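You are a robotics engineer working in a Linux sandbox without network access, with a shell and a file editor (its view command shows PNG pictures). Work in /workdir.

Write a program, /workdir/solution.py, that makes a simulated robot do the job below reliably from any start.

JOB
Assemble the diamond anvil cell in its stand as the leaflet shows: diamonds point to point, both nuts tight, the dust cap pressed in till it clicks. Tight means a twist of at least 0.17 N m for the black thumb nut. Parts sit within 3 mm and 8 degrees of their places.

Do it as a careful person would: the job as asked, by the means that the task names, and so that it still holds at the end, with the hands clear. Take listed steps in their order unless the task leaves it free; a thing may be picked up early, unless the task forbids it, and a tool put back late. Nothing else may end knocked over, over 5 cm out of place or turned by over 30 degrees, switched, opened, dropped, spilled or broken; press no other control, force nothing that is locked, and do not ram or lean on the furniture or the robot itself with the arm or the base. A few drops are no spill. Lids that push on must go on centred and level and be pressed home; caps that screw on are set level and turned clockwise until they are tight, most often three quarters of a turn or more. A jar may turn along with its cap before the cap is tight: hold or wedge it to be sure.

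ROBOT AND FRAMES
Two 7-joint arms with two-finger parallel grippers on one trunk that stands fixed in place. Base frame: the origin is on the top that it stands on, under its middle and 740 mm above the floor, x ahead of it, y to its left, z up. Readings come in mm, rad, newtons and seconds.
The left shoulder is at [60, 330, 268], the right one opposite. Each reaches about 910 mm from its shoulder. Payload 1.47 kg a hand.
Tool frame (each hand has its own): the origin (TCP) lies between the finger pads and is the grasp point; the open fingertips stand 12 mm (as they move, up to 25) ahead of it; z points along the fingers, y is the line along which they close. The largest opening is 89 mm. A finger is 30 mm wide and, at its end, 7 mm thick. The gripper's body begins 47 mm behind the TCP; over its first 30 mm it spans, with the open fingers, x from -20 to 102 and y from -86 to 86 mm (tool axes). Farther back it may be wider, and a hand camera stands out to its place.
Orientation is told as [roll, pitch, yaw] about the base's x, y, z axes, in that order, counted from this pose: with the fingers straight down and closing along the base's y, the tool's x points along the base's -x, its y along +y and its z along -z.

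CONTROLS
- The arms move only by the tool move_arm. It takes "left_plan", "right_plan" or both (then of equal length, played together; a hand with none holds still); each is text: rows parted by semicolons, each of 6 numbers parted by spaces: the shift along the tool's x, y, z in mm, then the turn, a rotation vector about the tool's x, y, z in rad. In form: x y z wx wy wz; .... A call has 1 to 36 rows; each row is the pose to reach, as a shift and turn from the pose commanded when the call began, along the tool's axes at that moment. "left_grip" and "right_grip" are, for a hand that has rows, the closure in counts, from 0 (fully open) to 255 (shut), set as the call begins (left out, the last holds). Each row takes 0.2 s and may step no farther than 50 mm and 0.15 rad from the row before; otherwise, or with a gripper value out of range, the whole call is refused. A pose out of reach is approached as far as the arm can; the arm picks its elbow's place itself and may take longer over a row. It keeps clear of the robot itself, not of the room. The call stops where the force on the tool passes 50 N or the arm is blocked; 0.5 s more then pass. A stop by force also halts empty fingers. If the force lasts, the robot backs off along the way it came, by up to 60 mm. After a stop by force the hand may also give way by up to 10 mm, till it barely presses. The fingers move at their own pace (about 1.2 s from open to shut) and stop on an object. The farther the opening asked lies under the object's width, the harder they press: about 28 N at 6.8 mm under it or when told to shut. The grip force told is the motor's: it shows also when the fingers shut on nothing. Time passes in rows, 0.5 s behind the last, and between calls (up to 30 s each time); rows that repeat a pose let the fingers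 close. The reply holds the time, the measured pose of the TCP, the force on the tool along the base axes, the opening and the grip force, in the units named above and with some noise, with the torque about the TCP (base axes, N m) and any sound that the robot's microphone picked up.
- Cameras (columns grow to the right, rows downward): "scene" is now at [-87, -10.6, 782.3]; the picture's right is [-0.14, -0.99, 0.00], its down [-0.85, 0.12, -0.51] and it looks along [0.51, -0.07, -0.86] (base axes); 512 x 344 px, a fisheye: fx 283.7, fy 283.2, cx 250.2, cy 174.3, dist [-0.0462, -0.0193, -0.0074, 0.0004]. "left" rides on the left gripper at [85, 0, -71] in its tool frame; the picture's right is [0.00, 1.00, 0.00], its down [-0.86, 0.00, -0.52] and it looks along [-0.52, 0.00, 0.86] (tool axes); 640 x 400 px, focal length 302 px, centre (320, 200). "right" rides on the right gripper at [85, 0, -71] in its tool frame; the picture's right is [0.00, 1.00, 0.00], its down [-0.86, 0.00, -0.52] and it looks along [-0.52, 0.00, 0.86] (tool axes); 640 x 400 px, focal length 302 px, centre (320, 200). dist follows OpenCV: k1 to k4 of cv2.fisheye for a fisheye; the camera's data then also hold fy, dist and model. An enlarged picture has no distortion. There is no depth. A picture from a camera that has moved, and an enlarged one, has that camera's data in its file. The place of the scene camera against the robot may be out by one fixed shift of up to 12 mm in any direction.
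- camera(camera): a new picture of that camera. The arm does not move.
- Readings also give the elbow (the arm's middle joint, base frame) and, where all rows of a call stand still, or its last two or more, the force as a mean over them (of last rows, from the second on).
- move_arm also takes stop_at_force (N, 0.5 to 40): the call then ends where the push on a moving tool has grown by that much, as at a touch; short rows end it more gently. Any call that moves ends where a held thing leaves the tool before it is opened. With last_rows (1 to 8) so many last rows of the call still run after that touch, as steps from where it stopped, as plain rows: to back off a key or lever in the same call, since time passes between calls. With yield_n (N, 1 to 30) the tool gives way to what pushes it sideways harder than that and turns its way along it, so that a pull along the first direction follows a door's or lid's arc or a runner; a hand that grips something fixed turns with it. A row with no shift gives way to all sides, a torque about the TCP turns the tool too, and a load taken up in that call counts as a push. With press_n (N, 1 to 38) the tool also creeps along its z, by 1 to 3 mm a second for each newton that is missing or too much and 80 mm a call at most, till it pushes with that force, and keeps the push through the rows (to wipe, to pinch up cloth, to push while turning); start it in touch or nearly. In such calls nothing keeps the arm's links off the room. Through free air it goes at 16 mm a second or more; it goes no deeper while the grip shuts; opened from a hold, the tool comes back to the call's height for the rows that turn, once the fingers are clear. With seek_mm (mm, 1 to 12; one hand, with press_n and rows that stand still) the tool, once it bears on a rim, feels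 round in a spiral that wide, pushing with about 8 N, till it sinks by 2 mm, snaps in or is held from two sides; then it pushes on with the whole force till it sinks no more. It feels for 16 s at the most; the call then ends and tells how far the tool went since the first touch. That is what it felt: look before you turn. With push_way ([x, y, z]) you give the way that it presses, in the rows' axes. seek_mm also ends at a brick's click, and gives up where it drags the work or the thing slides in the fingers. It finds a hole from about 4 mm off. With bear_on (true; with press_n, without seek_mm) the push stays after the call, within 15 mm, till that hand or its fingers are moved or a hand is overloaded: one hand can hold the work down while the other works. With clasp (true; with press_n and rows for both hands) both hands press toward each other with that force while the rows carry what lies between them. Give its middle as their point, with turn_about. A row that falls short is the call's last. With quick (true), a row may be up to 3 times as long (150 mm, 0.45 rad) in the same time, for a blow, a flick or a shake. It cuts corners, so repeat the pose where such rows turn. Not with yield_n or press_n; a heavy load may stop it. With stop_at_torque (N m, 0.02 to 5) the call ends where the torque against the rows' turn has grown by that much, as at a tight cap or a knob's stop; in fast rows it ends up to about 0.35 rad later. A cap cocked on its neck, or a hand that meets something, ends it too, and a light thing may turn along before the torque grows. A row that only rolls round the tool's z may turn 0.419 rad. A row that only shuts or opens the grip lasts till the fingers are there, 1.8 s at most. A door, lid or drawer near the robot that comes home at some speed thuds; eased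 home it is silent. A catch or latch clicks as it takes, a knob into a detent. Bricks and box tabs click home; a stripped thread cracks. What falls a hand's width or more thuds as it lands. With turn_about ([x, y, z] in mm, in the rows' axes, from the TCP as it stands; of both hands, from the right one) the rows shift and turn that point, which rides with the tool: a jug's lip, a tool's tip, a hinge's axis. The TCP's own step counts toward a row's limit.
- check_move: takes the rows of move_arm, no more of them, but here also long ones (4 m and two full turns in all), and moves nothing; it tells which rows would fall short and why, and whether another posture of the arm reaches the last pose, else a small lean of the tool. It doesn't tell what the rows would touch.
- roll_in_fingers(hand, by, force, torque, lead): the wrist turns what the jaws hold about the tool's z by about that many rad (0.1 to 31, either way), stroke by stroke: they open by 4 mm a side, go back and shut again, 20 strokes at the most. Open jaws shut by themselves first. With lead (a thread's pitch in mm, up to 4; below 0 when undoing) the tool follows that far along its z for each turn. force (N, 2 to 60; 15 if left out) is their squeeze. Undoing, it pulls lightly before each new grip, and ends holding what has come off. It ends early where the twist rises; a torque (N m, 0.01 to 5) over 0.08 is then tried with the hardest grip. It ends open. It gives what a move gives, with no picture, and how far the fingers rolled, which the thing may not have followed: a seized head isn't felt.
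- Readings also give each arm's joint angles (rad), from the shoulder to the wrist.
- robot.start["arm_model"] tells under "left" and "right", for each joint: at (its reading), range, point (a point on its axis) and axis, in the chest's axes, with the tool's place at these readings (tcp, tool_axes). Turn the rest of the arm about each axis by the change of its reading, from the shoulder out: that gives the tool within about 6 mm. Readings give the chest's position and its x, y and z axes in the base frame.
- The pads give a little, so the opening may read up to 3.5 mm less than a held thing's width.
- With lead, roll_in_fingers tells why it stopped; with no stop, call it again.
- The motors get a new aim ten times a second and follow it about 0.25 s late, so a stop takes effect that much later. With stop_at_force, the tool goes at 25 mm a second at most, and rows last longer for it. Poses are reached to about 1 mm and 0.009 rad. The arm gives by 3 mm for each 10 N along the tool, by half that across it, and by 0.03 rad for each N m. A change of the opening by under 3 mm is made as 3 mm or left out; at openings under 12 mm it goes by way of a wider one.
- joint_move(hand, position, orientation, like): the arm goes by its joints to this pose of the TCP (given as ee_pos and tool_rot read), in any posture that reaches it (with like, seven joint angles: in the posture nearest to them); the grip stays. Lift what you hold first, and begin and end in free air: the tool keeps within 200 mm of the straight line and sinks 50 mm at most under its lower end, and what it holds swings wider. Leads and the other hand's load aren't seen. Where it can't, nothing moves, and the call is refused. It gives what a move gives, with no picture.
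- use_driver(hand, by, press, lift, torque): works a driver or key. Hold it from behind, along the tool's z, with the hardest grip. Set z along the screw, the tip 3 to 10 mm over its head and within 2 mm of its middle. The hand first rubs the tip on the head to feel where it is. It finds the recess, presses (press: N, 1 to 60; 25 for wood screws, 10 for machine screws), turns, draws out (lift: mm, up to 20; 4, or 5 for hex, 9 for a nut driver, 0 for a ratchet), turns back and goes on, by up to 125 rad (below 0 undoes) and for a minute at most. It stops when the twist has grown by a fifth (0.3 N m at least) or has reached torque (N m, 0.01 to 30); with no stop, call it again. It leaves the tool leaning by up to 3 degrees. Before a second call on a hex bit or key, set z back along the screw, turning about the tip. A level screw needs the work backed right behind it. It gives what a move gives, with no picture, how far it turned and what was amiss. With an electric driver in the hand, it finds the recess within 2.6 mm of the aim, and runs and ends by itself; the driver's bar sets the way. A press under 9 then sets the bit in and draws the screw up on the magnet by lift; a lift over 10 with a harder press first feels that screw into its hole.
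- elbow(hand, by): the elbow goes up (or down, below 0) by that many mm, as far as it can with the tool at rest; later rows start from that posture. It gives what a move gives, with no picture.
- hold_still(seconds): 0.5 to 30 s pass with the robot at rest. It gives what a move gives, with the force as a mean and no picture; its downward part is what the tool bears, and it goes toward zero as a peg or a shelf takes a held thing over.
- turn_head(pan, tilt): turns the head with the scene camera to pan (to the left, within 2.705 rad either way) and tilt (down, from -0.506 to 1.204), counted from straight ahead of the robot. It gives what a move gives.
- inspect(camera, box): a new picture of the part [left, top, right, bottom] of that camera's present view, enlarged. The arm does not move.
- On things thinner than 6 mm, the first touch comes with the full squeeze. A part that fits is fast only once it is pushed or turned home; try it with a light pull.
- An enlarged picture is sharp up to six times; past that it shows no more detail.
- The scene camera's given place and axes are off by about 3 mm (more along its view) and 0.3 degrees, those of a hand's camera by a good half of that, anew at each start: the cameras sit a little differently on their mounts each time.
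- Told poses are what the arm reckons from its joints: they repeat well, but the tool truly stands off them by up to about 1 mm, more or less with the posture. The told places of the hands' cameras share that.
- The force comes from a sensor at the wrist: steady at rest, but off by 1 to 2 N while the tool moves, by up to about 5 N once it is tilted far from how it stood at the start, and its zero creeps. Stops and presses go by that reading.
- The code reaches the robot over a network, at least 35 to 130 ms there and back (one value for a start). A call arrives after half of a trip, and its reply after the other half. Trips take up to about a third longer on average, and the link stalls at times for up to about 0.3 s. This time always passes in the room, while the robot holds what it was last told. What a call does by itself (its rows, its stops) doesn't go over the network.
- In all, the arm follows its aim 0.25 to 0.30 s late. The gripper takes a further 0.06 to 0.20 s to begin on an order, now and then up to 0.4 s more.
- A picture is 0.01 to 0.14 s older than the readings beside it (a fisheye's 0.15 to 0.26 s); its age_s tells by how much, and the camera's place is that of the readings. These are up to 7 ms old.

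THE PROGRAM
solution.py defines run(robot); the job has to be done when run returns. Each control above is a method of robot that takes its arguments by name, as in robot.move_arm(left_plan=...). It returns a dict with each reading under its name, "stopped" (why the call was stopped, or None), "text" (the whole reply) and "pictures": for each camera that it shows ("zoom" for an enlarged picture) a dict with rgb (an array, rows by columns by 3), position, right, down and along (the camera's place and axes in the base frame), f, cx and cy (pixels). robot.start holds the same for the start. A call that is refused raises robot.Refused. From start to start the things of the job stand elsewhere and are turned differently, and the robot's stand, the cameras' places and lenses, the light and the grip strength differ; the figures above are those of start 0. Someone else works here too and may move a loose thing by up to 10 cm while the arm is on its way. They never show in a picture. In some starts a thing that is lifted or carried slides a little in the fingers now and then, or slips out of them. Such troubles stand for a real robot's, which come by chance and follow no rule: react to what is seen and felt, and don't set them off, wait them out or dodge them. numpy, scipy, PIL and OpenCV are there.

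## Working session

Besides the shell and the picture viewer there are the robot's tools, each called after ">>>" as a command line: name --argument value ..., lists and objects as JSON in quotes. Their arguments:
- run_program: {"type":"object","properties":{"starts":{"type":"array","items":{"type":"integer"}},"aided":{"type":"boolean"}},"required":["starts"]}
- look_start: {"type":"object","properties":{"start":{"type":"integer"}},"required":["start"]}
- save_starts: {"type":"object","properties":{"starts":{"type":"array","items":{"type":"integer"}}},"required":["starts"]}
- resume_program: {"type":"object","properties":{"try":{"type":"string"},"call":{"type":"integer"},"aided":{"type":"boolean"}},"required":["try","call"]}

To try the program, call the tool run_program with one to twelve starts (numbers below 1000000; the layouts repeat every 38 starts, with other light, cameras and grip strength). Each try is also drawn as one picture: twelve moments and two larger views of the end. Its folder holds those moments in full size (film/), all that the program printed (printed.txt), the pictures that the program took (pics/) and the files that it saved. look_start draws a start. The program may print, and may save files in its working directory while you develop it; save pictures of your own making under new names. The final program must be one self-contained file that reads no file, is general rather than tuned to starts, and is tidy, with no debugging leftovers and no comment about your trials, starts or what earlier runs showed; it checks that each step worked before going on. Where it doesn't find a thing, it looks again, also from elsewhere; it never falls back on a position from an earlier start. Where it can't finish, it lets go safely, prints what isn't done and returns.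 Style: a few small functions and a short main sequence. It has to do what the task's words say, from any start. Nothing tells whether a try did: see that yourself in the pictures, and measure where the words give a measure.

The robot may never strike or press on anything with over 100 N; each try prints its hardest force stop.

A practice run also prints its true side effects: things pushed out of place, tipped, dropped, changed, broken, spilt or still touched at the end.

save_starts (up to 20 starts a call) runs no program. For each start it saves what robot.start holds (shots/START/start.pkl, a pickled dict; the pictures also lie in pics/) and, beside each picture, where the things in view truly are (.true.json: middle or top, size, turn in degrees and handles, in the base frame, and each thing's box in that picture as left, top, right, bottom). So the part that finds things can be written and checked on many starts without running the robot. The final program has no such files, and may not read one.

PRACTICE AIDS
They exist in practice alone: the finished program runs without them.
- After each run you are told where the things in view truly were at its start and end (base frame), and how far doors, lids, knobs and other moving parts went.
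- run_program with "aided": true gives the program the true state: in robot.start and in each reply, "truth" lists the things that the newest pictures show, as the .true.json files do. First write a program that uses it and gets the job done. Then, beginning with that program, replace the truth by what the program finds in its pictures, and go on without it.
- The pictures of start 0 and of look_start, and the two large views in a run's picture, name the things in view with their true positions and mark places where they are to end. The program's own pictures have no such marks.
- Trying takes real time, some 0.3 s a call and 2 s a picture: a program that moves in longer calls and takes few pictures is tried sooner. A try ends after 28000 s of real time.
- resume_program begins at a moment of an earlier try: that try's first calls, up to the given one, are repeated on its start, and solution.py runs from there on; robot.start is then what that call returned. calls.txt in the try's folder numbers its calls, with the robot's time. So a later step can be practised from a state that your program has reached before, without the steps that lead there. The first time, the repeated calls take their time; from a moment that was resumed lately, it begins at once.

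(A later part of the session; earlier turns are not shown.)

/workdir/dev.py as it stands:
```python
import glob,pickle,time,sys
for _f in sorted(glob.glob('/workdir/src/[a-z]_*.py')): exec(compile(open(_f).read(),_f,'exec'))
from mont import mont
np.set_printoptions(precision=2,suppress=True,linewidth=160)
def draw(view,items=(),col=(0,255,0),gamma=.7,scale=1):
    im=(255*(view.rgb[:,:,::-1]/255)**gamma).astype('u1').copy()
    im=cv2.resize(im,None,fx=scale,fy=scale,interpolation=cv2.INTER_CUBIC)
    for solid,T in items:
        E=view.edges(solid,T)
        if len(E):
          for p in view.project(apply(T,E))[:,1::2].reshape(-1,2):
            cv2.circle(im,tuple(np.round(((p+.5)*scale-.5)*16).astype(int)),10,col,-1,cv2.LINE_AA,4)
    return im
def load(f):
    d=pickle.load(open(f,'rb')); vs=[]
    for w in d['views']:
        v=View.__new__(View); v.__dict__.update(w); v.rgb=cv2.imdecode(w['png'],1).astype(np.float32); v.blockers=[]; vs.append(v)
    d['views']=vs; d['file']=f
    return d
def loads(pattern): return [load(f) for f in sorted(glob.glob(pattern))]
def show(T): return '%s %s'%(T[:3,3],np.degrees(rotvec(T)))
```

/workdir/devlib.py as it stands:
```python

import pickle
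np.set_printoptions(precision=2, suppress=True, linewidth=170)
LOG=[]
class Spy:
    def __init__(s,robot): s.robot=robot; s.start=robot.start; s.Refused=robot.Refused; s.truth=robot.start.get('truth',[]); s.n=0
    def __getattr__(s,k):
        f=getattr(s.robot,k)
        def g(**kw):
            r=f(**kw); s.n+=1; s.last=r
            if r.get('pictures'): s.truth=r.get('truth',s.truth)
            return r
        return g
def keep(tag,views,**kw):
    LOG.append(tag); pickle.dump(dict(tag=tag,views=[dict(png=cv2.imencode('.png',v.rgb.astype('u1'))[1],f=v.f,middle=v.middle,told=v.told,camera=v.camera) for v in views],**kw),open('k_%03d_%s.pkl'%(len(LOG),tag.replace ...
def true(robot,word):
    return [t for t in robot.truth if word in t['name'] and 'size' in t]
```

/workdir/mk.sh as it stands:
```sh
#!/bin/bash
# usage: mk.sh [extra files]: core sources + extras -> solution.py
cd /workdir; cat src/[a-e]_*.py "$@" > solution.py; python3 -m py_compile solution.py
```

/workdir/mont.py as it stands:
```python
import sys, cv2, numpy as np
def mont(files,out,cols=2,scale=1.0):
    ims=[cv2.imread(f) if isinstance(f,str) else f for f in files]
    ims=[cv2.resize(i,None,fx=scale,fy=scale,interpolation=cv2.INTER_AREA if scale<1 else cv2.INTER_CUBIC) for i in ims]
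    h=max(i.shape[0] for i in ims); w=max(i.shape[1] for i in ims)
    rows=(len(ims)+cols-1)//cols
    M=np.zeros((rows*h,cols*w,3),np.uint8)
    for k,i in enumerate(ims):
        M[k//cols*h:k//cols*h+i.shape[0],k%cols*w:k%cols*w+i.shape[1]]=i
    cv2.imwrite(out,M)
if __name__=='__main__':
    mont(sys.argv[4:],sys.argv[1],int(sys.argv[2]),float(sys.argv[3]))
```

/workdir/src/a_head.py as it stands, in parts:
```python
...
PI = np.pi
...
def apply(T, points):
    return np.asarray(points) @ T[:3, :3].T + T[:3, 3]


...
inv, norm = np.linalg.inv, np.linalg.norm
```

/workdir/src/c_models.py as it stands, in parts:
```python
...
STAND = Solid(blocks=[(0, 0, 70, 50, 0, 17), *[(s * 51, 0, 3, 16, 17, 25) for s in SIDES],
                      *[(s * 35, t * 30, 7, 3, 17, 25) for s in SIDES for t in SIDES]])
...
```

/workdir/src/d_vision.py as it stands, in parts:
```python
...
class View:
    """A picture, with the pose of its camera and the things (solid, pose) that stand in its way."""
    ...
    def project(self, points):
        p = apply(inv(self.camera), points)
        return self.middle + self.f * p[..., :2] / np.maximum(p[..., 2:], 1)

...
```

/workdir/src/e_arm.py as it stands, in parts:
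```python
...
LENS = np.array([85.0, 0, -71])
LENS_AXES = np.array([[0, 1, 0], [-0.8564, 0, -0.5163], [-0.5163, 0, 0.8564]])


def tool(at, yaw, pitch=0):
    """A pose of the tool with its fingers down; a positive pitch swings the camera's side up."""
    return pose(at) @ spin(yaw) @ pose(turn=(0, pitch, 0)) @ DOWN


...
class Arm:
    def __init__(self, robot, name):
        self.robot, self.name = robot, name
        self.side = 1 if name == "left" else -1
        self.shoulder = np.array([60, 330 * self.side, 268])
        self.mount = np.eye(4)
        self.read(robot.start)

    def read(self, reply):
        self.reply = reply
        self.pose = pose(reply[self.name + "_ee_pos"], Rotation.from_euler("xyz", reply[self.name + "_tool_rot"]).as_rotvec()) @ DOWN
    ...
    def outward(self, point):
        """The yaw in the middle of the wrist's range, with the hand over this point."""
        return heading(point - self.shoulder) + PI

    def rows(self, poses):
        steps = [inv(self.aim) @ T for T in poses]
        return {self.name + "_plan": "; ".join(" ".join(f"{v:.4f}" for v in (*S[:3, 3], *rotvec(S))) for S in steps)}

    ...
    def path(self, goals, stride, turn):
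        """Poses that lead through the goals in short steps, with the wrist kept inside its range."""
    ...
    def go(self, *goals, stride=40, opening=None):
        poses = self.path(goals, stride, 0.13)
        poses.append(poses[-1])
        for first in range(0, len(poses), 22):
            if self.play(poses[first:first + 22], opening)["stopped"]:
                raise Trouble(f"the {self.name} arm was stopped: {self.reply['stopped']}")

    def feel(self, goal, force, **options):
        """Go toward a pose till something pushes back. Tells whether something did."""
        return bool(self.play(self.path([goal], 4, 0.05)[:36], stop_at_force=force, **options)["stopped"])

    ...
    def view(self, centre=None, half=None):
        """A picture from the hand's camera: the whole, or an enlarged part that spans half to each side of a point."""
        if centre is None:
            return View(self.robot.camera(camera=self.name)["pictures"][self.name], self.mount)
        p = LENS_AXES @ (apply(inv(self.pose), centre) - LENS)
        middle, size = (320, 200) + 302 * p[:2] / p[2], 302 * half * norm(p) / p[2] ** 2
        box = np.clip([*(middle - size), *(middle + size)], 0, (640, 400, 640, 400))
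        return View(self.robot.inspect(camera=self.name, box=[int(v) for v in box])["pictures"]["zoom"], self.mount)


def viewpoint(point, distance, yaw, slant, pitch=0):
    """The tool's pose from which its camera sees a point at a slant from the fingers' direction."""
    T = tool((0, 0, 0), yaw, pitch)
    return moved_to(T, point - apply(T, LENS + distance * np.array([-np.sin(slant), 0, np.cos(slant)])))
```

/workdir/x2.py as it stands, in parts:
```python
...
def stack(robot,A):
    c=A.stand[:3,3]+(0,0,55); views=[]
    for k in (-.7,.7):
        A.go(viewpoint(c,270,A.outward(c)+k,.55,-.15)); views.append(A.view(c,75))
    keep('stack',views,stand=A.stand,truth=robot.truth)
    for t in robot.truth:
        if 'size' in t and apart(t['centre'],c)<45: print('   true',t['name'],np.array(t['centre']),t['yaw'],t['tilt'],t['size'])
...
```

>>> run_program --starts '[15]' --aided true

```text
start 15: the program ran to its end; ended at 579 s after 285 calls; force stops 0; side effects: none; picture: runs/014_start15/film.png
truly, at the start (base frame, mm): blue loading stand middle [310.0, -52.0, 13.0], turned -6.0 degrees; studded platen middle [382.0, 119.0, 46.0], turned 92.0 degrees; drilled platen middle [268.0, 191.0, 13.0], turned 65.0 degrees; copper gasket ring middle [232.0, -248.0, 15.0], turned -126.0 degrees; guide pin middle [371.0, -184.0, 38.0], turned 90.0 degrees; blue spring stack middle [401.0, -279.0, 13.0], turned -1.0 degrees; guide pin middle [370.0, -232.0, 38.0], turned 90.0 degrees; black thumb nut middle [352.0, -293.0, 16.0], turned -24.0 degrees; black thumb nut middle [378.0, -353.0, 16.0], turned 35.0 degrees; sponge middle [480.0, -601.0, 126.0]; anvil cell leaflet middle [591.0, -81.0, 133.0], turned -94.0 degrees; sponge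 middle [589.0, -611.0, 126.0]; lint-free cloth middle [287.0, -581.0, 111.0], its own corners [[376.0, -654.0, 111.0], [359.0, -497.0, 112.0], [203.0, -511.0, 113.0], [219.0, -667.0, 111.0]], 100% lying open; platen board middle [324.0, 117.0, 4.0], turned -88.0 degrees; service report middle [511.0, -805.0, 110.0], its own corners [[406.0, -730.0, 110.0], [405.0, -878.0, 110.0], [615.0, -880.0, 110.0], [616.0, -732.0, 111.0]], 100% lying open; anvil board middle [306.0, -255.0, 11.0], turned -90.0 degrees
truly, at the end (base frame, mm): blue loading stand middle [310.0, -52.0, 13.0], turned -6.0 degrees; brass rocker middle [309.0, -52.0, 33.0], turned -15.0 degrees; diamond anvil middle [309.0, -52.0, 44.0], turned -47.0 degrees; studded platen middle [309.0, -52.0, 57.0], turned 174.0 degrees; drilled platen middle [309.0, -52.0, 71.0], turned 175.0 degrees; diamond anvil middle [309.0, -52.0, 60.0], turned 63.0 degrees; copper gasket ring middle [309.0, -52.0, 52.0], turned -159.0 degrees; guide pin middle [327.0, -38.0, 52.0], turned 100.0 degrees; blue spring stack middle [344.0, -56.0, 82.0], turned -10.0 degrees; guide pin middle [291.0, -67.0, 52.0], turned 113.0 degrees; blue spring stack middle [275.0, -48.0, 82.0], turned -101.0 degrees; black thumb nut middle [343.0, -56.0, 97.0], turned 52.0 degrees; black thumb nut middle [276.0, -48.0, 97.0], turned 78.0 degrees; platen board middle [324.0, 117.0, 4.0], turned -88.0 degrees; laundry basket middle [512.0, 330.0, 45.0], turned 175.0 degrees; blue lab t-shirt middle [535.0, 336.0, 48.0], its own corners (two of the hem, then the upper outer ends) [[536.0, 430.0, 8.0], [553.0, 324.0, 6.0], [413.0, 428.0, 16.0], [601.0, 399.0, 5.0]], the middle of its top edge [492.0, 229.0, 8.0], 12% lying open
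 -52.  71.] 174.0 0 [90.0, 48.0, 12.0]
   true diamond anvil [309. -52.  60.] 63.0 180 [16.0, 16.0, 16.0]
   true copper gasket ring [309. -52.  52.] -159.0 0 [24.0, 24.0, 14.0]
   true guide pin [328. -38.  52.] 99.0 0 [8.0, 8.0, 60.0]
   true blue spring stack [344. -56.  82.] -10.0 0 [16.0, 15.0, 9.0]
   true guide pin [291. -66.  52.] 113.0 0 [8.0, 8.0, 60.0]
   true blue spring stack [275. -48.  82.] -101.0 0 [16.0, 15.0, 9.0]
   true black thumb nut [343. -56.  97.] 52.0 0 [25.0, 25.0, 15.0]
nut2 seen [ 378.74 -352.65   15.33] [ 0.48 -0.5   0.59] share 0.58
  width 24.8 27.4 [1.2, 0.1, 0.3] told [-0.07 -0.35 -0.87] [ 0.23 -0.   -0.08]
  lifted 24.8 [0.4, 0.2, -0.7]
  in hand [-0.57 -0.12  0.13] [-0.39 -0.49  0.  ] share 0.63
  hit True off [ 0.33 -0.4   1.88] [1.0, -0.6, 0.5] 
t: 555.4
left_ee_pos: [300.1, 330.1, 258.6]
left_tool_rot: [0.0, 0.0, 3.14]
left_force: [-0.1, -0.7, -0.7]
left_mean force: [0.03, -0.64, -0.63]
left_ft_torque: [0.11, -0.03, 0.0]
left_gripper_width: 58.0
left_grasp_force: 0.1
left_joint angles: [0.646, -0.974, -0.452, 2.615, -0.374, 1.459, 0.421]
left_elbow: [-99.0, 478.0, 472.0]
right_ee_pos: [276.1, -48.1, 122.9]
right_tool_rot: [0.014, -0.002, 0.593]
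right_force: [0.5, 0.3, -0.2]
right_mean force: [0.44, -0.21, -0.07]
right_ft_torque: [-0.04, 0.08, -0.01]
right_gripper_width: 37.6
right_grasp_force: 0.0
right_joint angles: [-0.14, -0.433, 1.052, 2.583, 0.525, 0.848, 3.054]
right_elbow: [-32.0, -271.0, 544.9]
chest position: [-0.0, -0.1, 268.0]
chest axes: [[1.0, 0.0, 0.0], [0.0, 1.0, 0.0], [0.0, 0.0, 1.0]]
head pan, tilt: [-0.112, 1.035]
fingers rolled: 18.151
strokes: 7
   true blue loading stand [310. -52.  13.] -6.0 0 [140.0, 100.0, 25.0]
   true brass rocker [309. -52.  33.] -15.0 0 [22.0, 22.0, 12.0]
   true diamond anvil [309. -52.  44.] -47.0 0 [16.0, 16.0, 16.0]
   true studded platen [309. -52.  57.] 174.0 0 [90.0, 48.0, 76.0]
   true drilled platen [309. -52.  71.] 175.0 0 [90.0, 48.0, 12.0]
   true diamond anvil [309. -52.  60.] 63.0 180 [16.0, 16.0, 16.0]
   true copper gasket ring [309. -52.  52.] -159.0 0 [24.0, 24.0, 14.0]
   true guide pin [327. -38.  52.] 100.0 0 [8.0, 8.0, 60.0]
   true blue spring stack [344. -56.  82.] -10.0 0 [16.0, 15.0, 9.0]
   true guide pin [291. -67.  52.] 113.0 0 [8.0, 8.0, 60.0]
   true blue spring stack [275. -48.  82.] -101.0 0 [16.0, 15.0, 9.0]
   true black thumb nut [343. -56.  97.] 52.0 0 [25.0, 25.0, 15.0]
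   true black thumb nut [276. -48.  97.] 78.0 0 [25.0, 25.0, 15.0]
```

```bash
cd /workdir && grep -v -E '^(left_|right_|chest|head|   true)' runs/014_start15/printed.txt | cut -c1-220; grep true runs/014_start15/printed.txt | sort | uniq -c; cat > t4.py <<'EOF'
from dev import *
D=loads(sys.argv[1]+'/k_*stack.pkl')
mont([draw(d['views'][i%2])[:,120:520] for i,d in enumerate(D)],'v/a.png',4)
EOF
python3 t4.py runs/014_start15
```

```text
right [ 2.44  0.16 -4.24] [ 2.05 -1.8   1.9 ] [309.76 -51.14  -0.59]
left [-3.07 -1.04  0.37] [ 3.04  3.63 -3.35] [309.03 -51.71  -0.04]
studded seen [381.93 119.17   8.85] [ 0.08  0.07 91.82] share 0.92
  width 48.0 27.5 [-0.9, 0.8, 0.4] told [ 0.18 -0.22 -0.22] [-0.07  0.01  0.03]
  lifted 48.0 [0.2, 0.0, -4.2]
  in hand [-0.29 -0.77  0.69] [0.14 0.08 0.1 ] share 0.70
  hit True off [ 0.46 -0.29  3.21] [-0.5, 1.1, -1.4] 
  pressed [ 0.76 -0.59  3.11] [-3.0, 4.3, 7.7] None [('stopped', None), ('t', 87.9)]
rocker seen [ 188.15 -154.15    5.54] [-0.06 -0.03  0.32] share 0.75
  stopped going down [-0.15  0.25  2.06] stopped in row 7 (right hand): the force on the tool changed by as much as was asked; the commanded pose now lies on the row's line, as far along as the tool got
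  width 21.6 27.7 [0.9, -0.8, 2.4] told [ 0.32 -0.17 -2.86] [-0.17  0.23  0.14]
  lifted 21.6 [0.0, -0.3, 0.0]
  in hand [-0.32 -0.27 -0.7 ] [0.14 0.43 0.  ] share 0.73
  hit True off [-0.37  0.45  8.29] [0.1, -0.1, 0.1] 
  pressed [0.53 0.55 4.79] [-1.6, -3.5, 10.2] None [('stopped', None), ('t', 121.1)]
anvil1 seen [ 279.52 -217.46   14.51] [0.01 0.42 0.04] share 0.77
  width 16.0 28.0 [0.1, 0.2, 0.4] told [-0.07 -0.55  0.11] [-0.   -0.11 -0.34]
  lifted 16.0 [0.3, 0.1, -0.3]
  in hand [-0.2  -0.23  0.38] [-0.31  0.18 -0.  ] share 0.85
  hit True off [0.23 0.25 1.39] [0.0, -0.3, 1.4] 
  pressed [0.43 0.55 1.29] [-0.9, -1.5, 7.3] None [('stopped', None), ('t', 150.0)]
gasket seen [ 232.26 -247.83   14.88] [ 0.21 -0.08  0.24] share 0.73
  width 24.0 28.1 [-0.1, 0.0, 0.2] told [ 0.5  -0.02  0.48] [-0.11 -0.    0.09]
  lifted 24.0 [0.3, 0.0, 0.1]
  in hand [-0.31  0.54  0.63] [ 0.24 -0.28 -0.  ] share 0.80
  hit True off [-0.17 -0.55  0.99] [0.5, -0.4, 1.3] 
  pressed [0.73 0.85 0.69] [-0.2, -1.6, 8.9] None [('stopped', None), ('t', 180.7)]
anvil2 seen [ 314.43 -230.61   19.03] [-179.96   -0.     -0.24] share 0.68
  width 16.0 27.7 [0.0, -0.3, 0.5] told [0.7  0.05 0.13] [-0.11 -0.    0.22]
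  lifted 16.0 [0.5, -0.1, 0.2]
  in hand [-0.17  0.27  0.97] [-0.25 -0.18  0.  ] share 0.74
  hit True off [ 0.53 -0.55  2.09] [-0.1, -0.1, 1.1] 
  pressed [0.83 1.05 1.49] [-0.3, -2.3, 11.0] None [('stopped', None), ('t', 209.7)]
pin1 seen [ 370.43 -183.68   37.35] [-0.09  0.4  -0.01] share 0.75
  width 8.0 27.9 [0.2, -0.3, 0.3] told [ 0.14 -0.13  0.45] [-0.11  0.29 -0.06]
  lifted 8.0 [-0.2, -0.2, -0.2]
  in hand [ 1.19  0.06 -0.47] [-0.27  0.42 -0.  ] share 0.55
  hit True off [0.25 0.72 2.59] [0.1, 0.1, 1.0] 
  pressed [1.85 2.02 2.49] [0.4, -0.8, 11.2] None [('stopped', None), ('t', 238.7)]
pin2 seen [ 370.33 -231.25   38.02] [ 0.04  0.17 -0.09] share 0.78
  width 7.6 28.1 [-0.3, 0.2, 0.3] told [ 0.43 -0.13  0.12] [ 0.12 -0.4   0.14]
  lifted 7.6 [-0.4, -0.3, -0.2]
  in hand [ 0.27  0.18 -0.41] [-0.68 -0.4   0.  ] share 0.57
  hit True off [ 0.61 -0.02  3.08] [0.0, 0.1, 0.4] 
  pressed [1.81 1.78 2.78] [0.9, -0.5, 8.9] None [('stopped', None), ('t', 268.3)]
drilled seen [267.66 190.71   7.16] [-6.71  4.29 65.02] share 0.97
  width 48.0 28.1 [-1.2, 2.0, 1.0] told [ 0.34 -0.1   0.11] [0.01 0.1  0.12]
  lifted 48.0 [-0.9, 0.7, -5.0]
  in hand [-0.32 -0.31 -0.15] [ 0.14 -0.19  0.09] share 0.85
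  hit True off [0.35 0.01 1.91] [0.1, 0.6, -2.8] 
  pressed [ 1.15 -0.79  1.61] [-1.0, 3.2, 8.0] None [('stopped', None), ('t', 305.9)]
spring1 seen [ 400.69 -278.74   11.65] [ 0.1   0.89 -0.33] share 0.69
  width 15.2 27.9 [-0.2, 0.1, -0.1] told [0.38 0.22 0.45] [0.4  0.23 0.04]
  lifted 15.2 [0.1, 0.0, -0.3]
  in hand [-0.12  0.48 -0.02] [-0.34  0.43 -0.01] share 0.83
  hit True off [ 0.72  0.   -1.31] [0.1, -0.1, 0.9] 
  pressed [ 0.62  0.1  -2.71] [-1.0, -5.4, 12.7] None [('stopped', None), ('t', 339.4)]
spring2 seen [ 338.89 -335.15   11.28] [0.06 0.89 0.16] share 0.72
  width 15.6 27.8 [0.1, -0.1, 0.1] told [-0.29  0.16  0.08] [-0.11 -0.    0.01]
  lifted 15.6 [0.1, -0.1, -0.2]
  in hand [ 0.02  0.3  -0.39] [-0.05  0.23 -0.  ] share 0.75
  hit True off [ 0.43  0.1  17.58] [0.3, 0.2, 0.2] 
  pressed [ 0.03 -0.1  10.18] [-2.2, -0.3, 0.3] None [('stopped', None), ('t', 369.0)]
nut1 seen [ 351.8  -293.08   15.64] [1.07 0.95 0.62] share 0.66
  width 24.8 27.8 [0.1, 0.1, 0.2] told [ 0.27  0.26 -0.26] [-0.11  0.11  0.02]
  lifted 24.8 [0.1, 0.3, -0.4]
  in hand [-0.34  0.55  0.65] [-0.97  0.97  0.  ] share 0.82
  hit True off [-0.18 -0.69  1.79] [-0.2, 0.1, 1.2] 
t: 459.9
fingers rolled: 17.279
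strokes: 7
nut2 seen [ 378.74 -352.65   15.33] [ 0.48 -0.5   0.59] share 0.58
  width 24.8 27.4 [1.2, 0.1, 0.3] told [-0.07 -0.35 -0.87] [ 0.23 -0.   -0.08]
  lifted 24.8 [0.4, 0.2, -0.7]
  in hand [-0.57 -0.12  0.13] [-0.39 -0.49  0.  ] share 0.63
  hit True off [ 0.33 -0.4   1.88] [1.0, -0.6, 0.5] 
t: 555.4
fingers rolled: 18.151
strokes: 7
      1    true black thumb nut [276. -48.  97.] 78.0 0 [25.0, 25.0, 15.0]
      2    true black thumb nut [343. -56.  97.] 52.0 0 [25.0, 25.0, 15.0]
     12    true blue loading stand [310. -52.  13.] -6.0 0 [140.0, 100.0, 25.0]
      2    true blue spring stack [275. -48.  82.] -101.0 0 [16.0, 15.0, 9.0]
      1    true blue spring stack [277. -48.  82.] -101.0 0 [16.0, 15.0, 9.0]
      2    true blue spring stack [343. -55.  82.] -10.0 0 [16.0, 15.0, 9.0]
      2    true blue spring stack [344. -56.  82.] -10.0 0 [16.0, 15.0, 9.0]
      5    true brass rocker [309. -51.  33.] -15.0 0 [22.0, 22.0, 12.0]
      1    true brass rocker [309. -51.  33.] -16.0 0 [22.0, 22.0, 12.0]
      1    true brass rocker [309. -52.  33.] -15.0 0 [22.0, 22.0, 12.0]
      1    true brass rocker [309. -52.  33.] -16.0 0 [22.0, 22.0, 12.0]
      2    true brass rocker [310. -51.  33.] -15.0 0 [22.0, 22.0, 12.0]
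      1    true brass rocker [310. -52.  33.] -16.0 0 [22.0, 22.0, 12.0]
      2    true copper gasket ring [309. -51.  52.] -158.0 0 [24.0, 24.0, 14.0]
      1    true copper gasket ring [309. -51.  52.] -159.0 0 [24.0, 24.0, 14.0]
      2    true copper gasket ring [309. -52.  52.] -159.0 0 [24.0, 24.0, 14.0]
      1    true copper gasket ring [310. -51.  52.] -159.0 0 [24.0, 24.0, 14.0]
      3    true copper gasket ring [310. -52.  52.] -159.0 0 [24.0, 24.0, 14.0]
      1    true diamond anvil [309. -50.  44.] -47.0 0 [16.0, 16.0, 16.0]
      3    true diamond anvil [309. -51.  44.] -47.0 0 [16.0, 16.0, 16.0]
      1    true diamond anvil [309. -51.  60.] 63.0 180 [16.0, 16.0, 16.0]
      1    true diamond anvil [309. -51.  61.] 63.0 180 [16.0, 16.0, 16.0]
      2    true diamond anvil [309. -52.  44.] -47.0 0 [16.0, 16.0, 16.0]
      2    true diamond anvil [309. -52.  60.] 63.0 180 [16.0, 16.0, 16.0]
      4    true diamond anvil [310. -51.  44.] -47.0 0 [16.0, 16.0, 16.0]
      1    true diamond anvil [310. -51.  60.] 63.0 180 [16.0, 16.0, 16.0]
      1    true diamond anvil [310. -51.  61.] 62.0 180 [16.0, 16.0, 16.0]
      1    true diamond anvil [310. -51.  61.] 63.0 180 [16.0, 16.0, 16.0]
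      1    true diamond anvil [310. -52.  60.] 62.0 180 [16.0, 16.0, 16.0]
      1    true drilled platen [309. -52.  71.] 174.0 0 [90.0, 48.0, 12.0]
      3    true drilled platen [309. -52.  71.] 175.0 0 [90.0, 48.0, 12.0]
      1    true drilled platen [310. -52.  71.] 174.0 0 [90.0, 48.0, 12.0]
      5    true guide pin [291. -66.  52.] 113.0 0 [8.0, 8.0, 60.0]
      1    true guide pin [291. -67.  52.] 113.0 0 [8.0, 8.0, 60.0]
      1    true guide pin [327. -38.  52.] 100.0 0 [8.0, 8.0, 60.0]
      3    true guide pin [328. -37.  52.] 107.0 0 [8.0, 8.0, 60.0]
      2    true guide pin [328. -37.  52.] 99.0 1 [8.0, 8.0, 60.0]
      1    true guide pin [328. -38.  52.] 99.0 0 [8.0, 8.0, 60.0]
      3    true studded platen [309. -52.  57.] 174.0 0 [90.0, 48.0, 76.0]
      4    true studded platen [310. -51.  57.] 174.0 0 [90.0, 48.0, 76.0]
      1    true studded platen [310. -52.  57.] 173.0 0 [90.0, 48.0, 76.0]
      4    true studded platen [310. -52.  57.] 174.0 0 [90.0, 48.0, 76.0]
```

View /workdir/v/a.png

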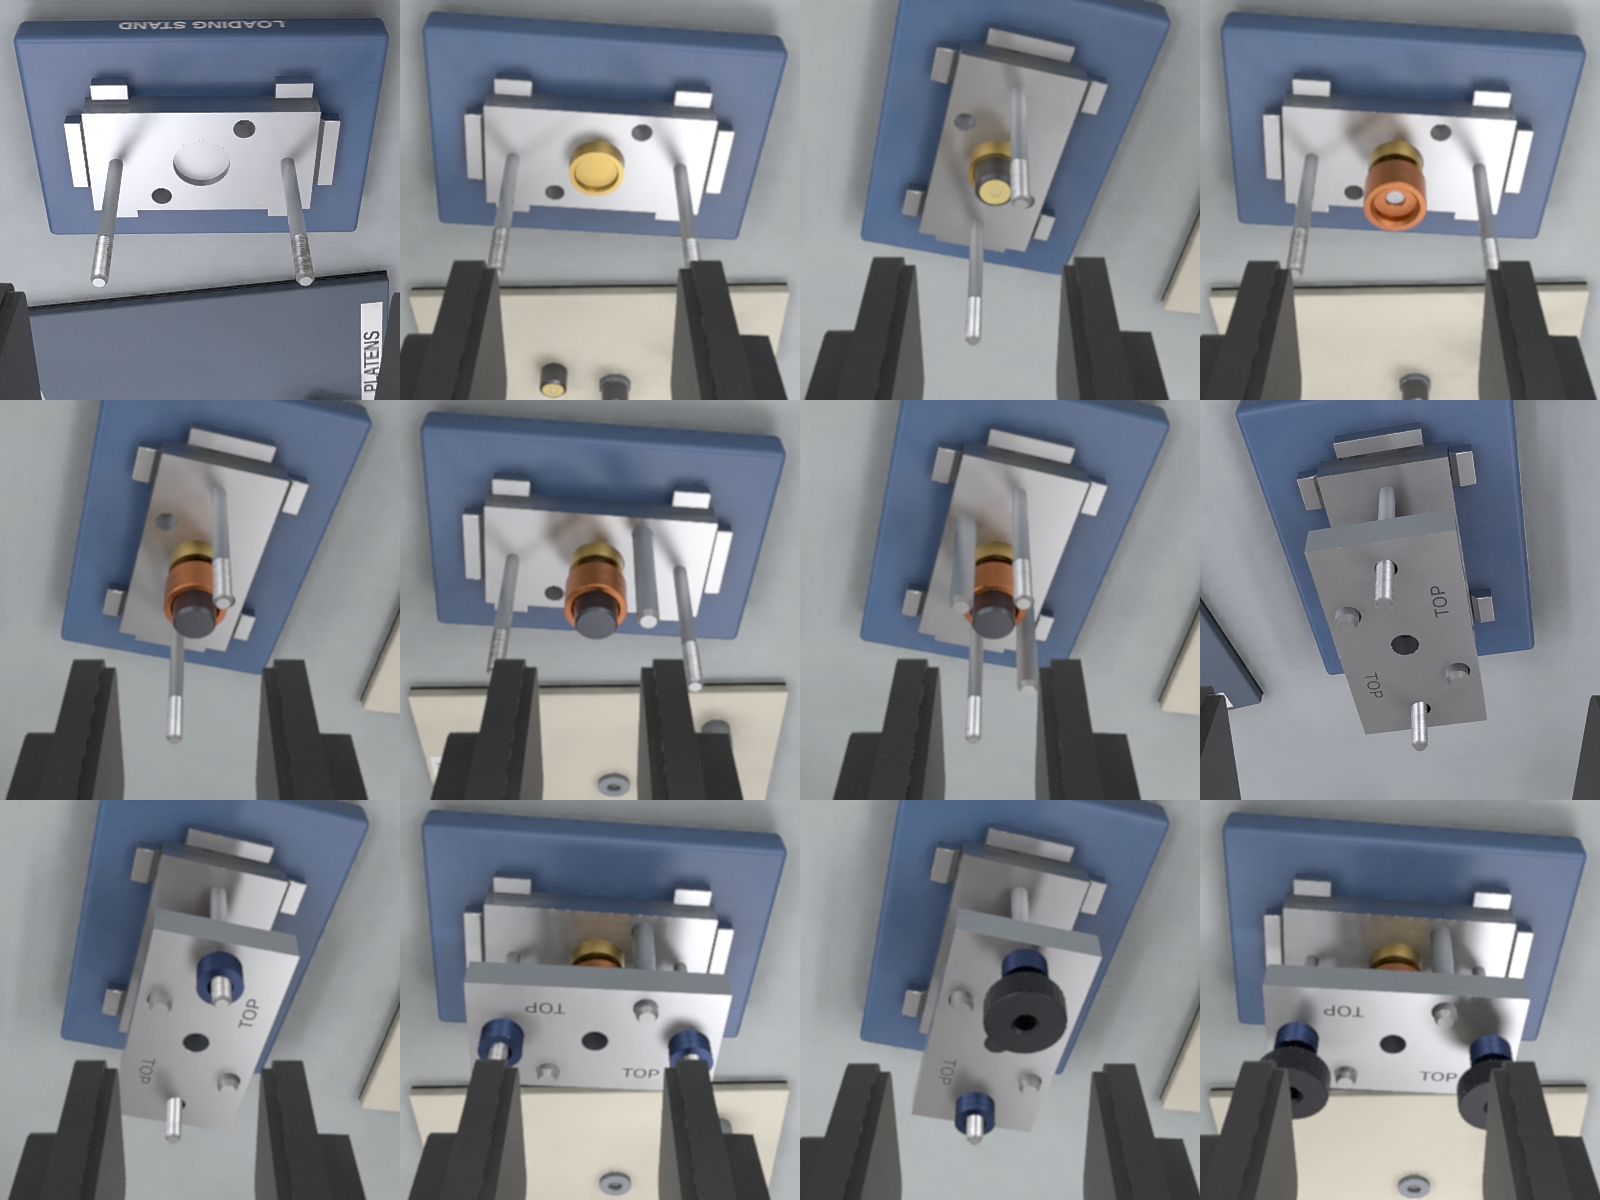

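```bash
cd /workdir
cat > t5.py <<'EOF'
from dev import *
L=pickle.load(open('runs/012_start16/log.pkl','rb'))+pickle.load(open('runs/012_start15/log.pkl','rb'))
ims=[]
for d,i in ((L[0],0),(L[0],1),(L[1],5),(L[2],3),(L[3],1),(L[3],5)):
    v=View.__new__(View); v.__dict__.update(d['views'][i]); v.rgb=v.rgb.astype('f4'); v.blockers=[]
    ims.append(draw(v,[(STAND,d['T'])],scale=1.8)[:,180:-180])
mont(ims,'v/a.png',2)
EOF
python3 t5.py
```

```text
(no output)
```

View /workdir/v/a.png

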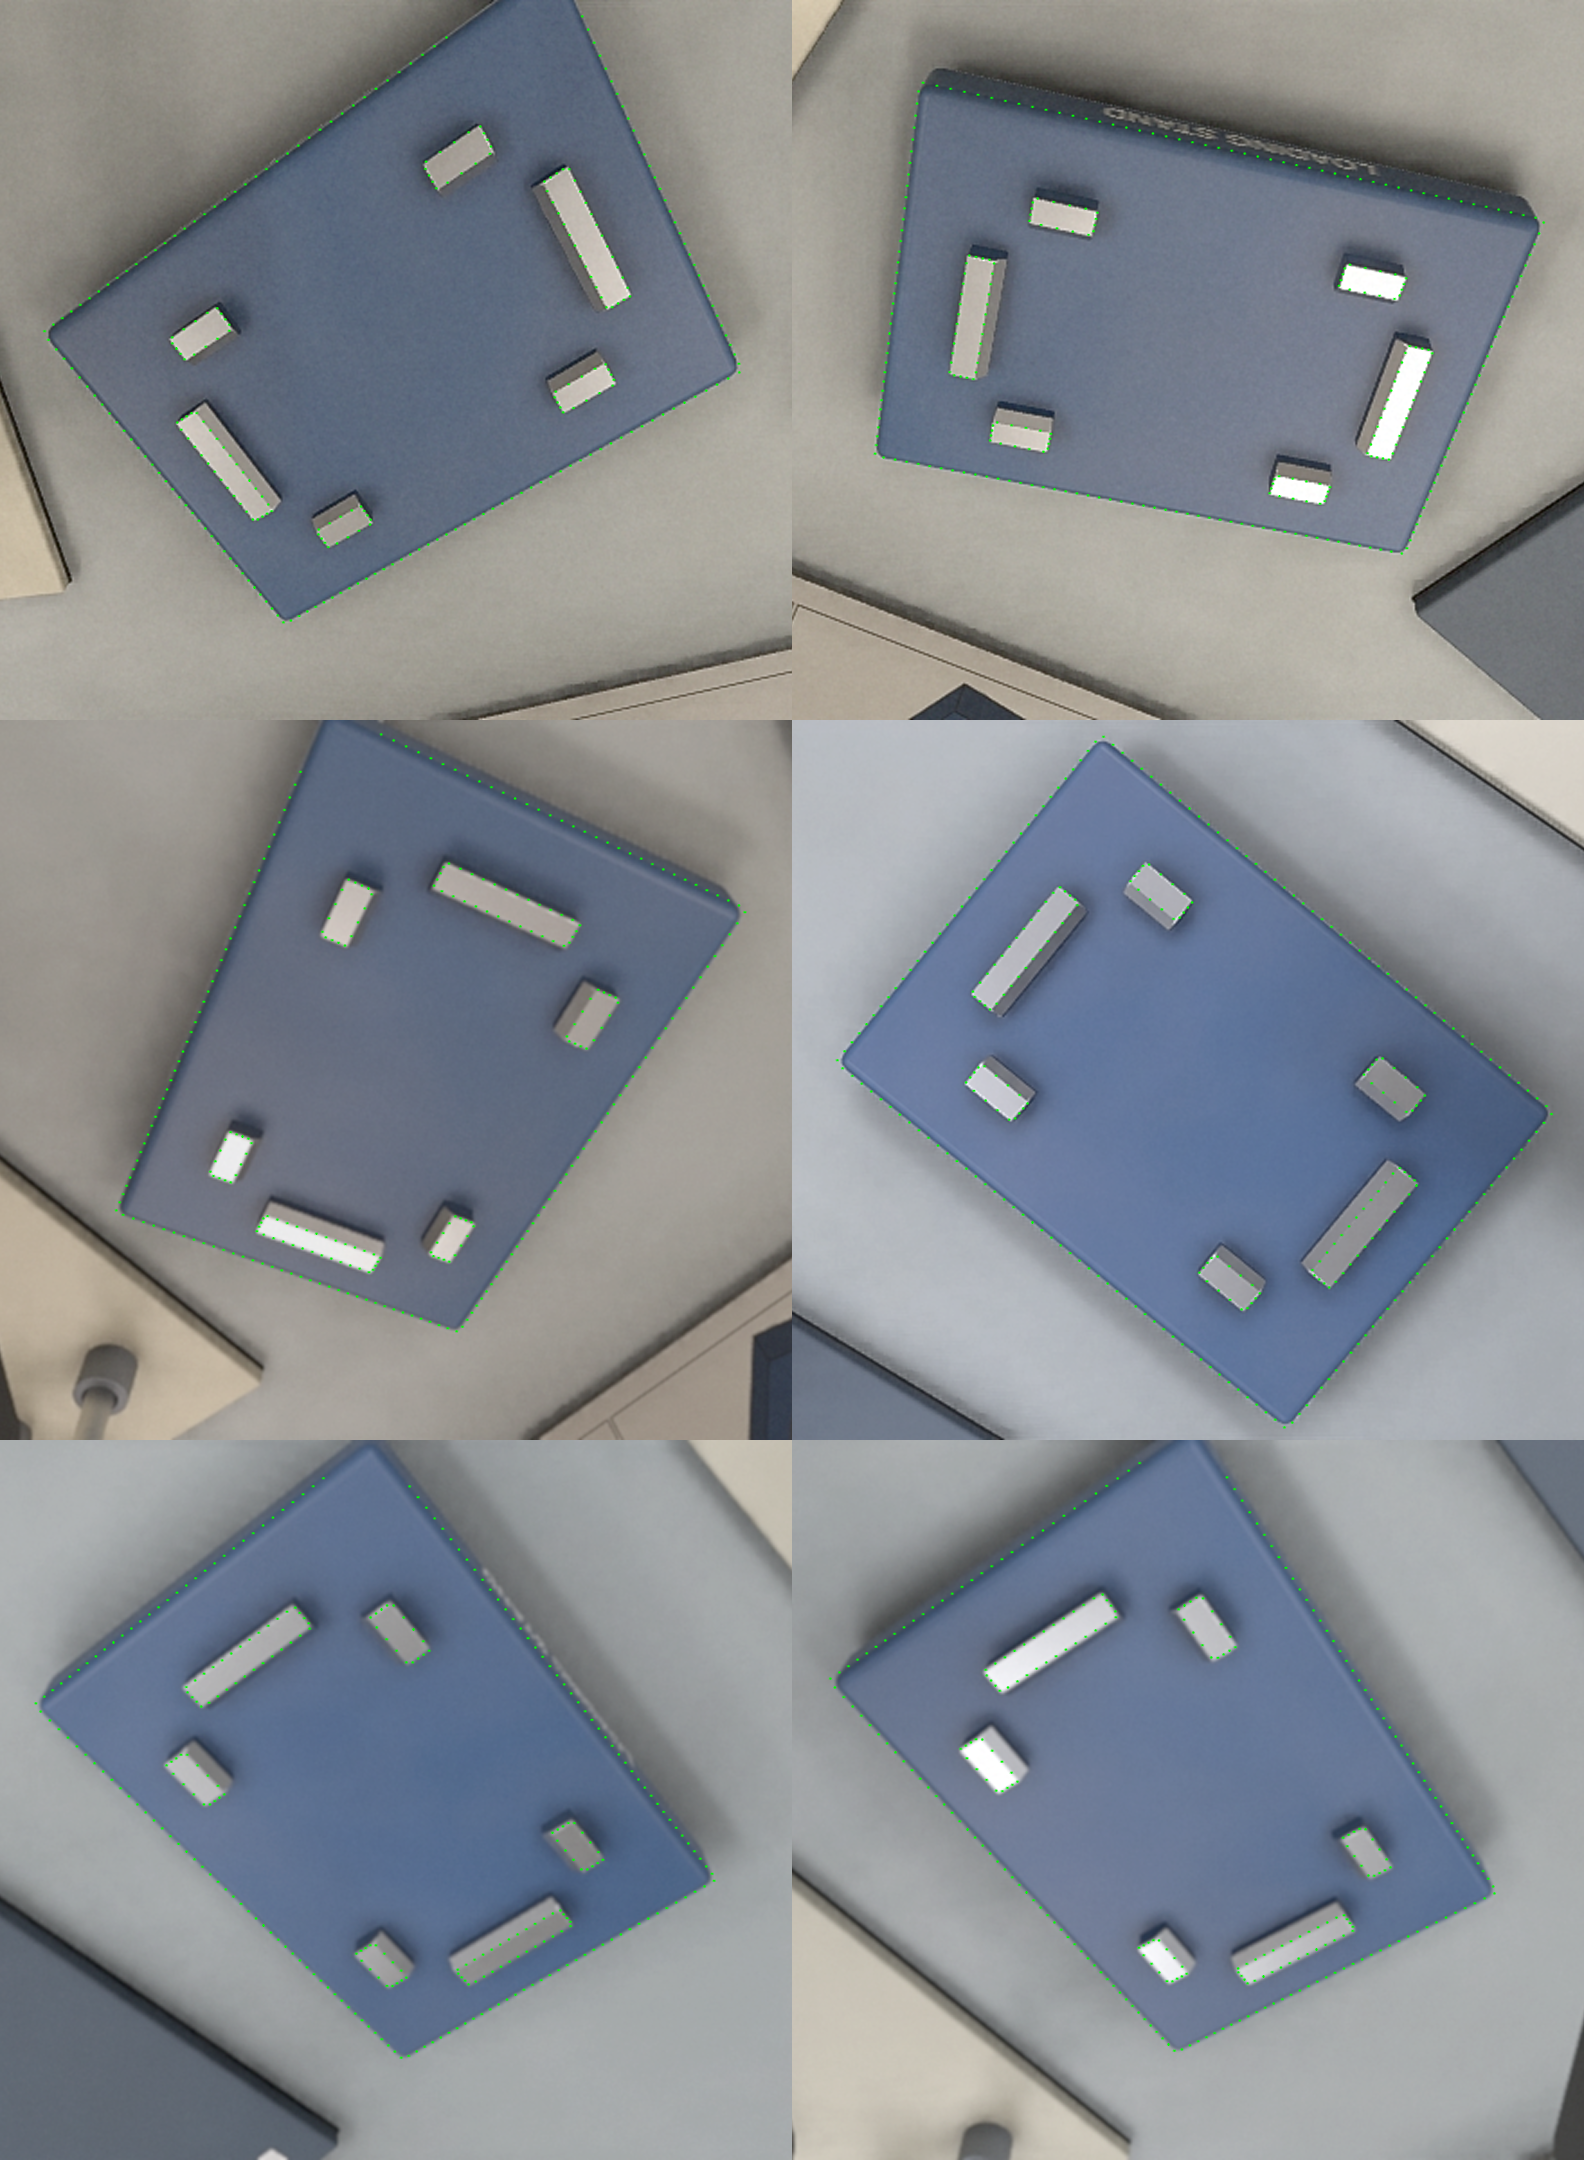

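```bash
cd /workdir
python3 - <<'EOF'
s=open('src/e_arm.py').read()
s=s.replace("""LENS_AXES = np.array([[0, 1, 0], [-0.8564, 0, -0.5163], [-0.5163, 0, 0.8564]])
""","")
s=s.replace("""        self.read(robot.start)

    def read""","""        self.read(robot.start)
        self.first_view, self.first_pose = View(robot.start["pictures"][name], self.mount), self.pose

    def read""")
s=s.replace("""        p = LENS_AXES @ (apply(inv(self.pose), centre) - LENS)
        middle, size = (320, 200) + 302 * p[:2] / p[2], 302 * half * norm(p) / p[2] ** 2
        box = np.clip([*(middle - size), *(middle + size)], 0, (640, 400, 640, 400))
""","""        ball = apply(self.first_pose @ inv(self.pose), centre) + half * np.r_[np.eye(3), -np.eye(3)] @ self.first_view.camera[:3, :3].T
        pixels = np.clip(self.first_view.project(ball), 0, self.first_view.rgb.shape[1::-1])
        box = [*pixels.min(0), *pixels.max(0)]
""")
s=s.replace("""    def feel(self""","""    def can(self, *goals):
        return "fall short" not in self.robot.check_move(**self.rows(self.path(goals, 150, 0.8)))["text"]

    def feel(self""")
open('src/e_arm.py','w').write(s)
EOF
cat > x3.py <<'EOF'
def run(robot):
    robot=Spy(robot)
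    L,R=Arm(robot,'left'),Arm(robot,'right'); TT={}
    def add():
        for t in robot.truth:
            if 'size' in t: TT[(t['name'],tuple(t['centre']))]=t
    home={L:tool((330,330,280),PI),R:tool((330,-500,320),PI)}
    add(); R.go(home[R]); V=[]
    for G in (tool((400,110,300),PI,.2),tool((290,60,300),PI),tool((260,10,300),PI/2)): L.go(G); V.append(L.view()); add()
    keep('over left',V); L.go(home[L]); V=[]
    for G in (tool((420,-260,300),PI,.2),tool((290,-240,300),PI),tool((260,-170,300),-PI/2)): R.go(G); V.append(R.view()); add()
    keep('over right',V,truth=list(TT.values()))
    t=[t for t in TT.values() if 'stand' in t['name']][0]; c=np.array([*t['centre'][:2],25.])
    for A in (R,L):
        V=[]
        for dy,dist,slant,pitch in [(-2.6,210,.3,0),(-1.75,320,.55,0),(-.9,210,.5,0),(0,320,.25,0),(.9,210,.3,0),(1.75,320,.55,0),(2.6,210,.5,0)]:
            A.go(viewpoint(c,dist,A.outward(c)+dy,slant,pitch)); V.append(A.view(c,62))
        keep('cal '+A.name,V,thing=t)
        for (name,p),u in sorted(TT.items(),key=lambda a:a[0][1][1]):
            if any(w in name for w in('leaflet','board','basket','stand')) or ('platen' in name)!=(A is L): continue
            p=np.array(p); V=[]
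            for k in (-.8,.8):
                for slant,pitch,kk in ((.5,0,k),(.3,-.3,k),(.3,-.45,k*.7)):
                    G=viewpoint(p,240,A.outward(p)+kk,slant,pitch)
                    if A.can(G): A.go(G); V.append(A.view(p,60 if 'platen' in name else 35 if 'pin' in name else 26)); break
                if pitch: print(name,p,pitch,len(V))
            keep('thing',V,thing=u,hand=A.name)
        A.go(home[A])
EOF
./mk.sh devlib.py x3.py
```

```text
(no output)
```

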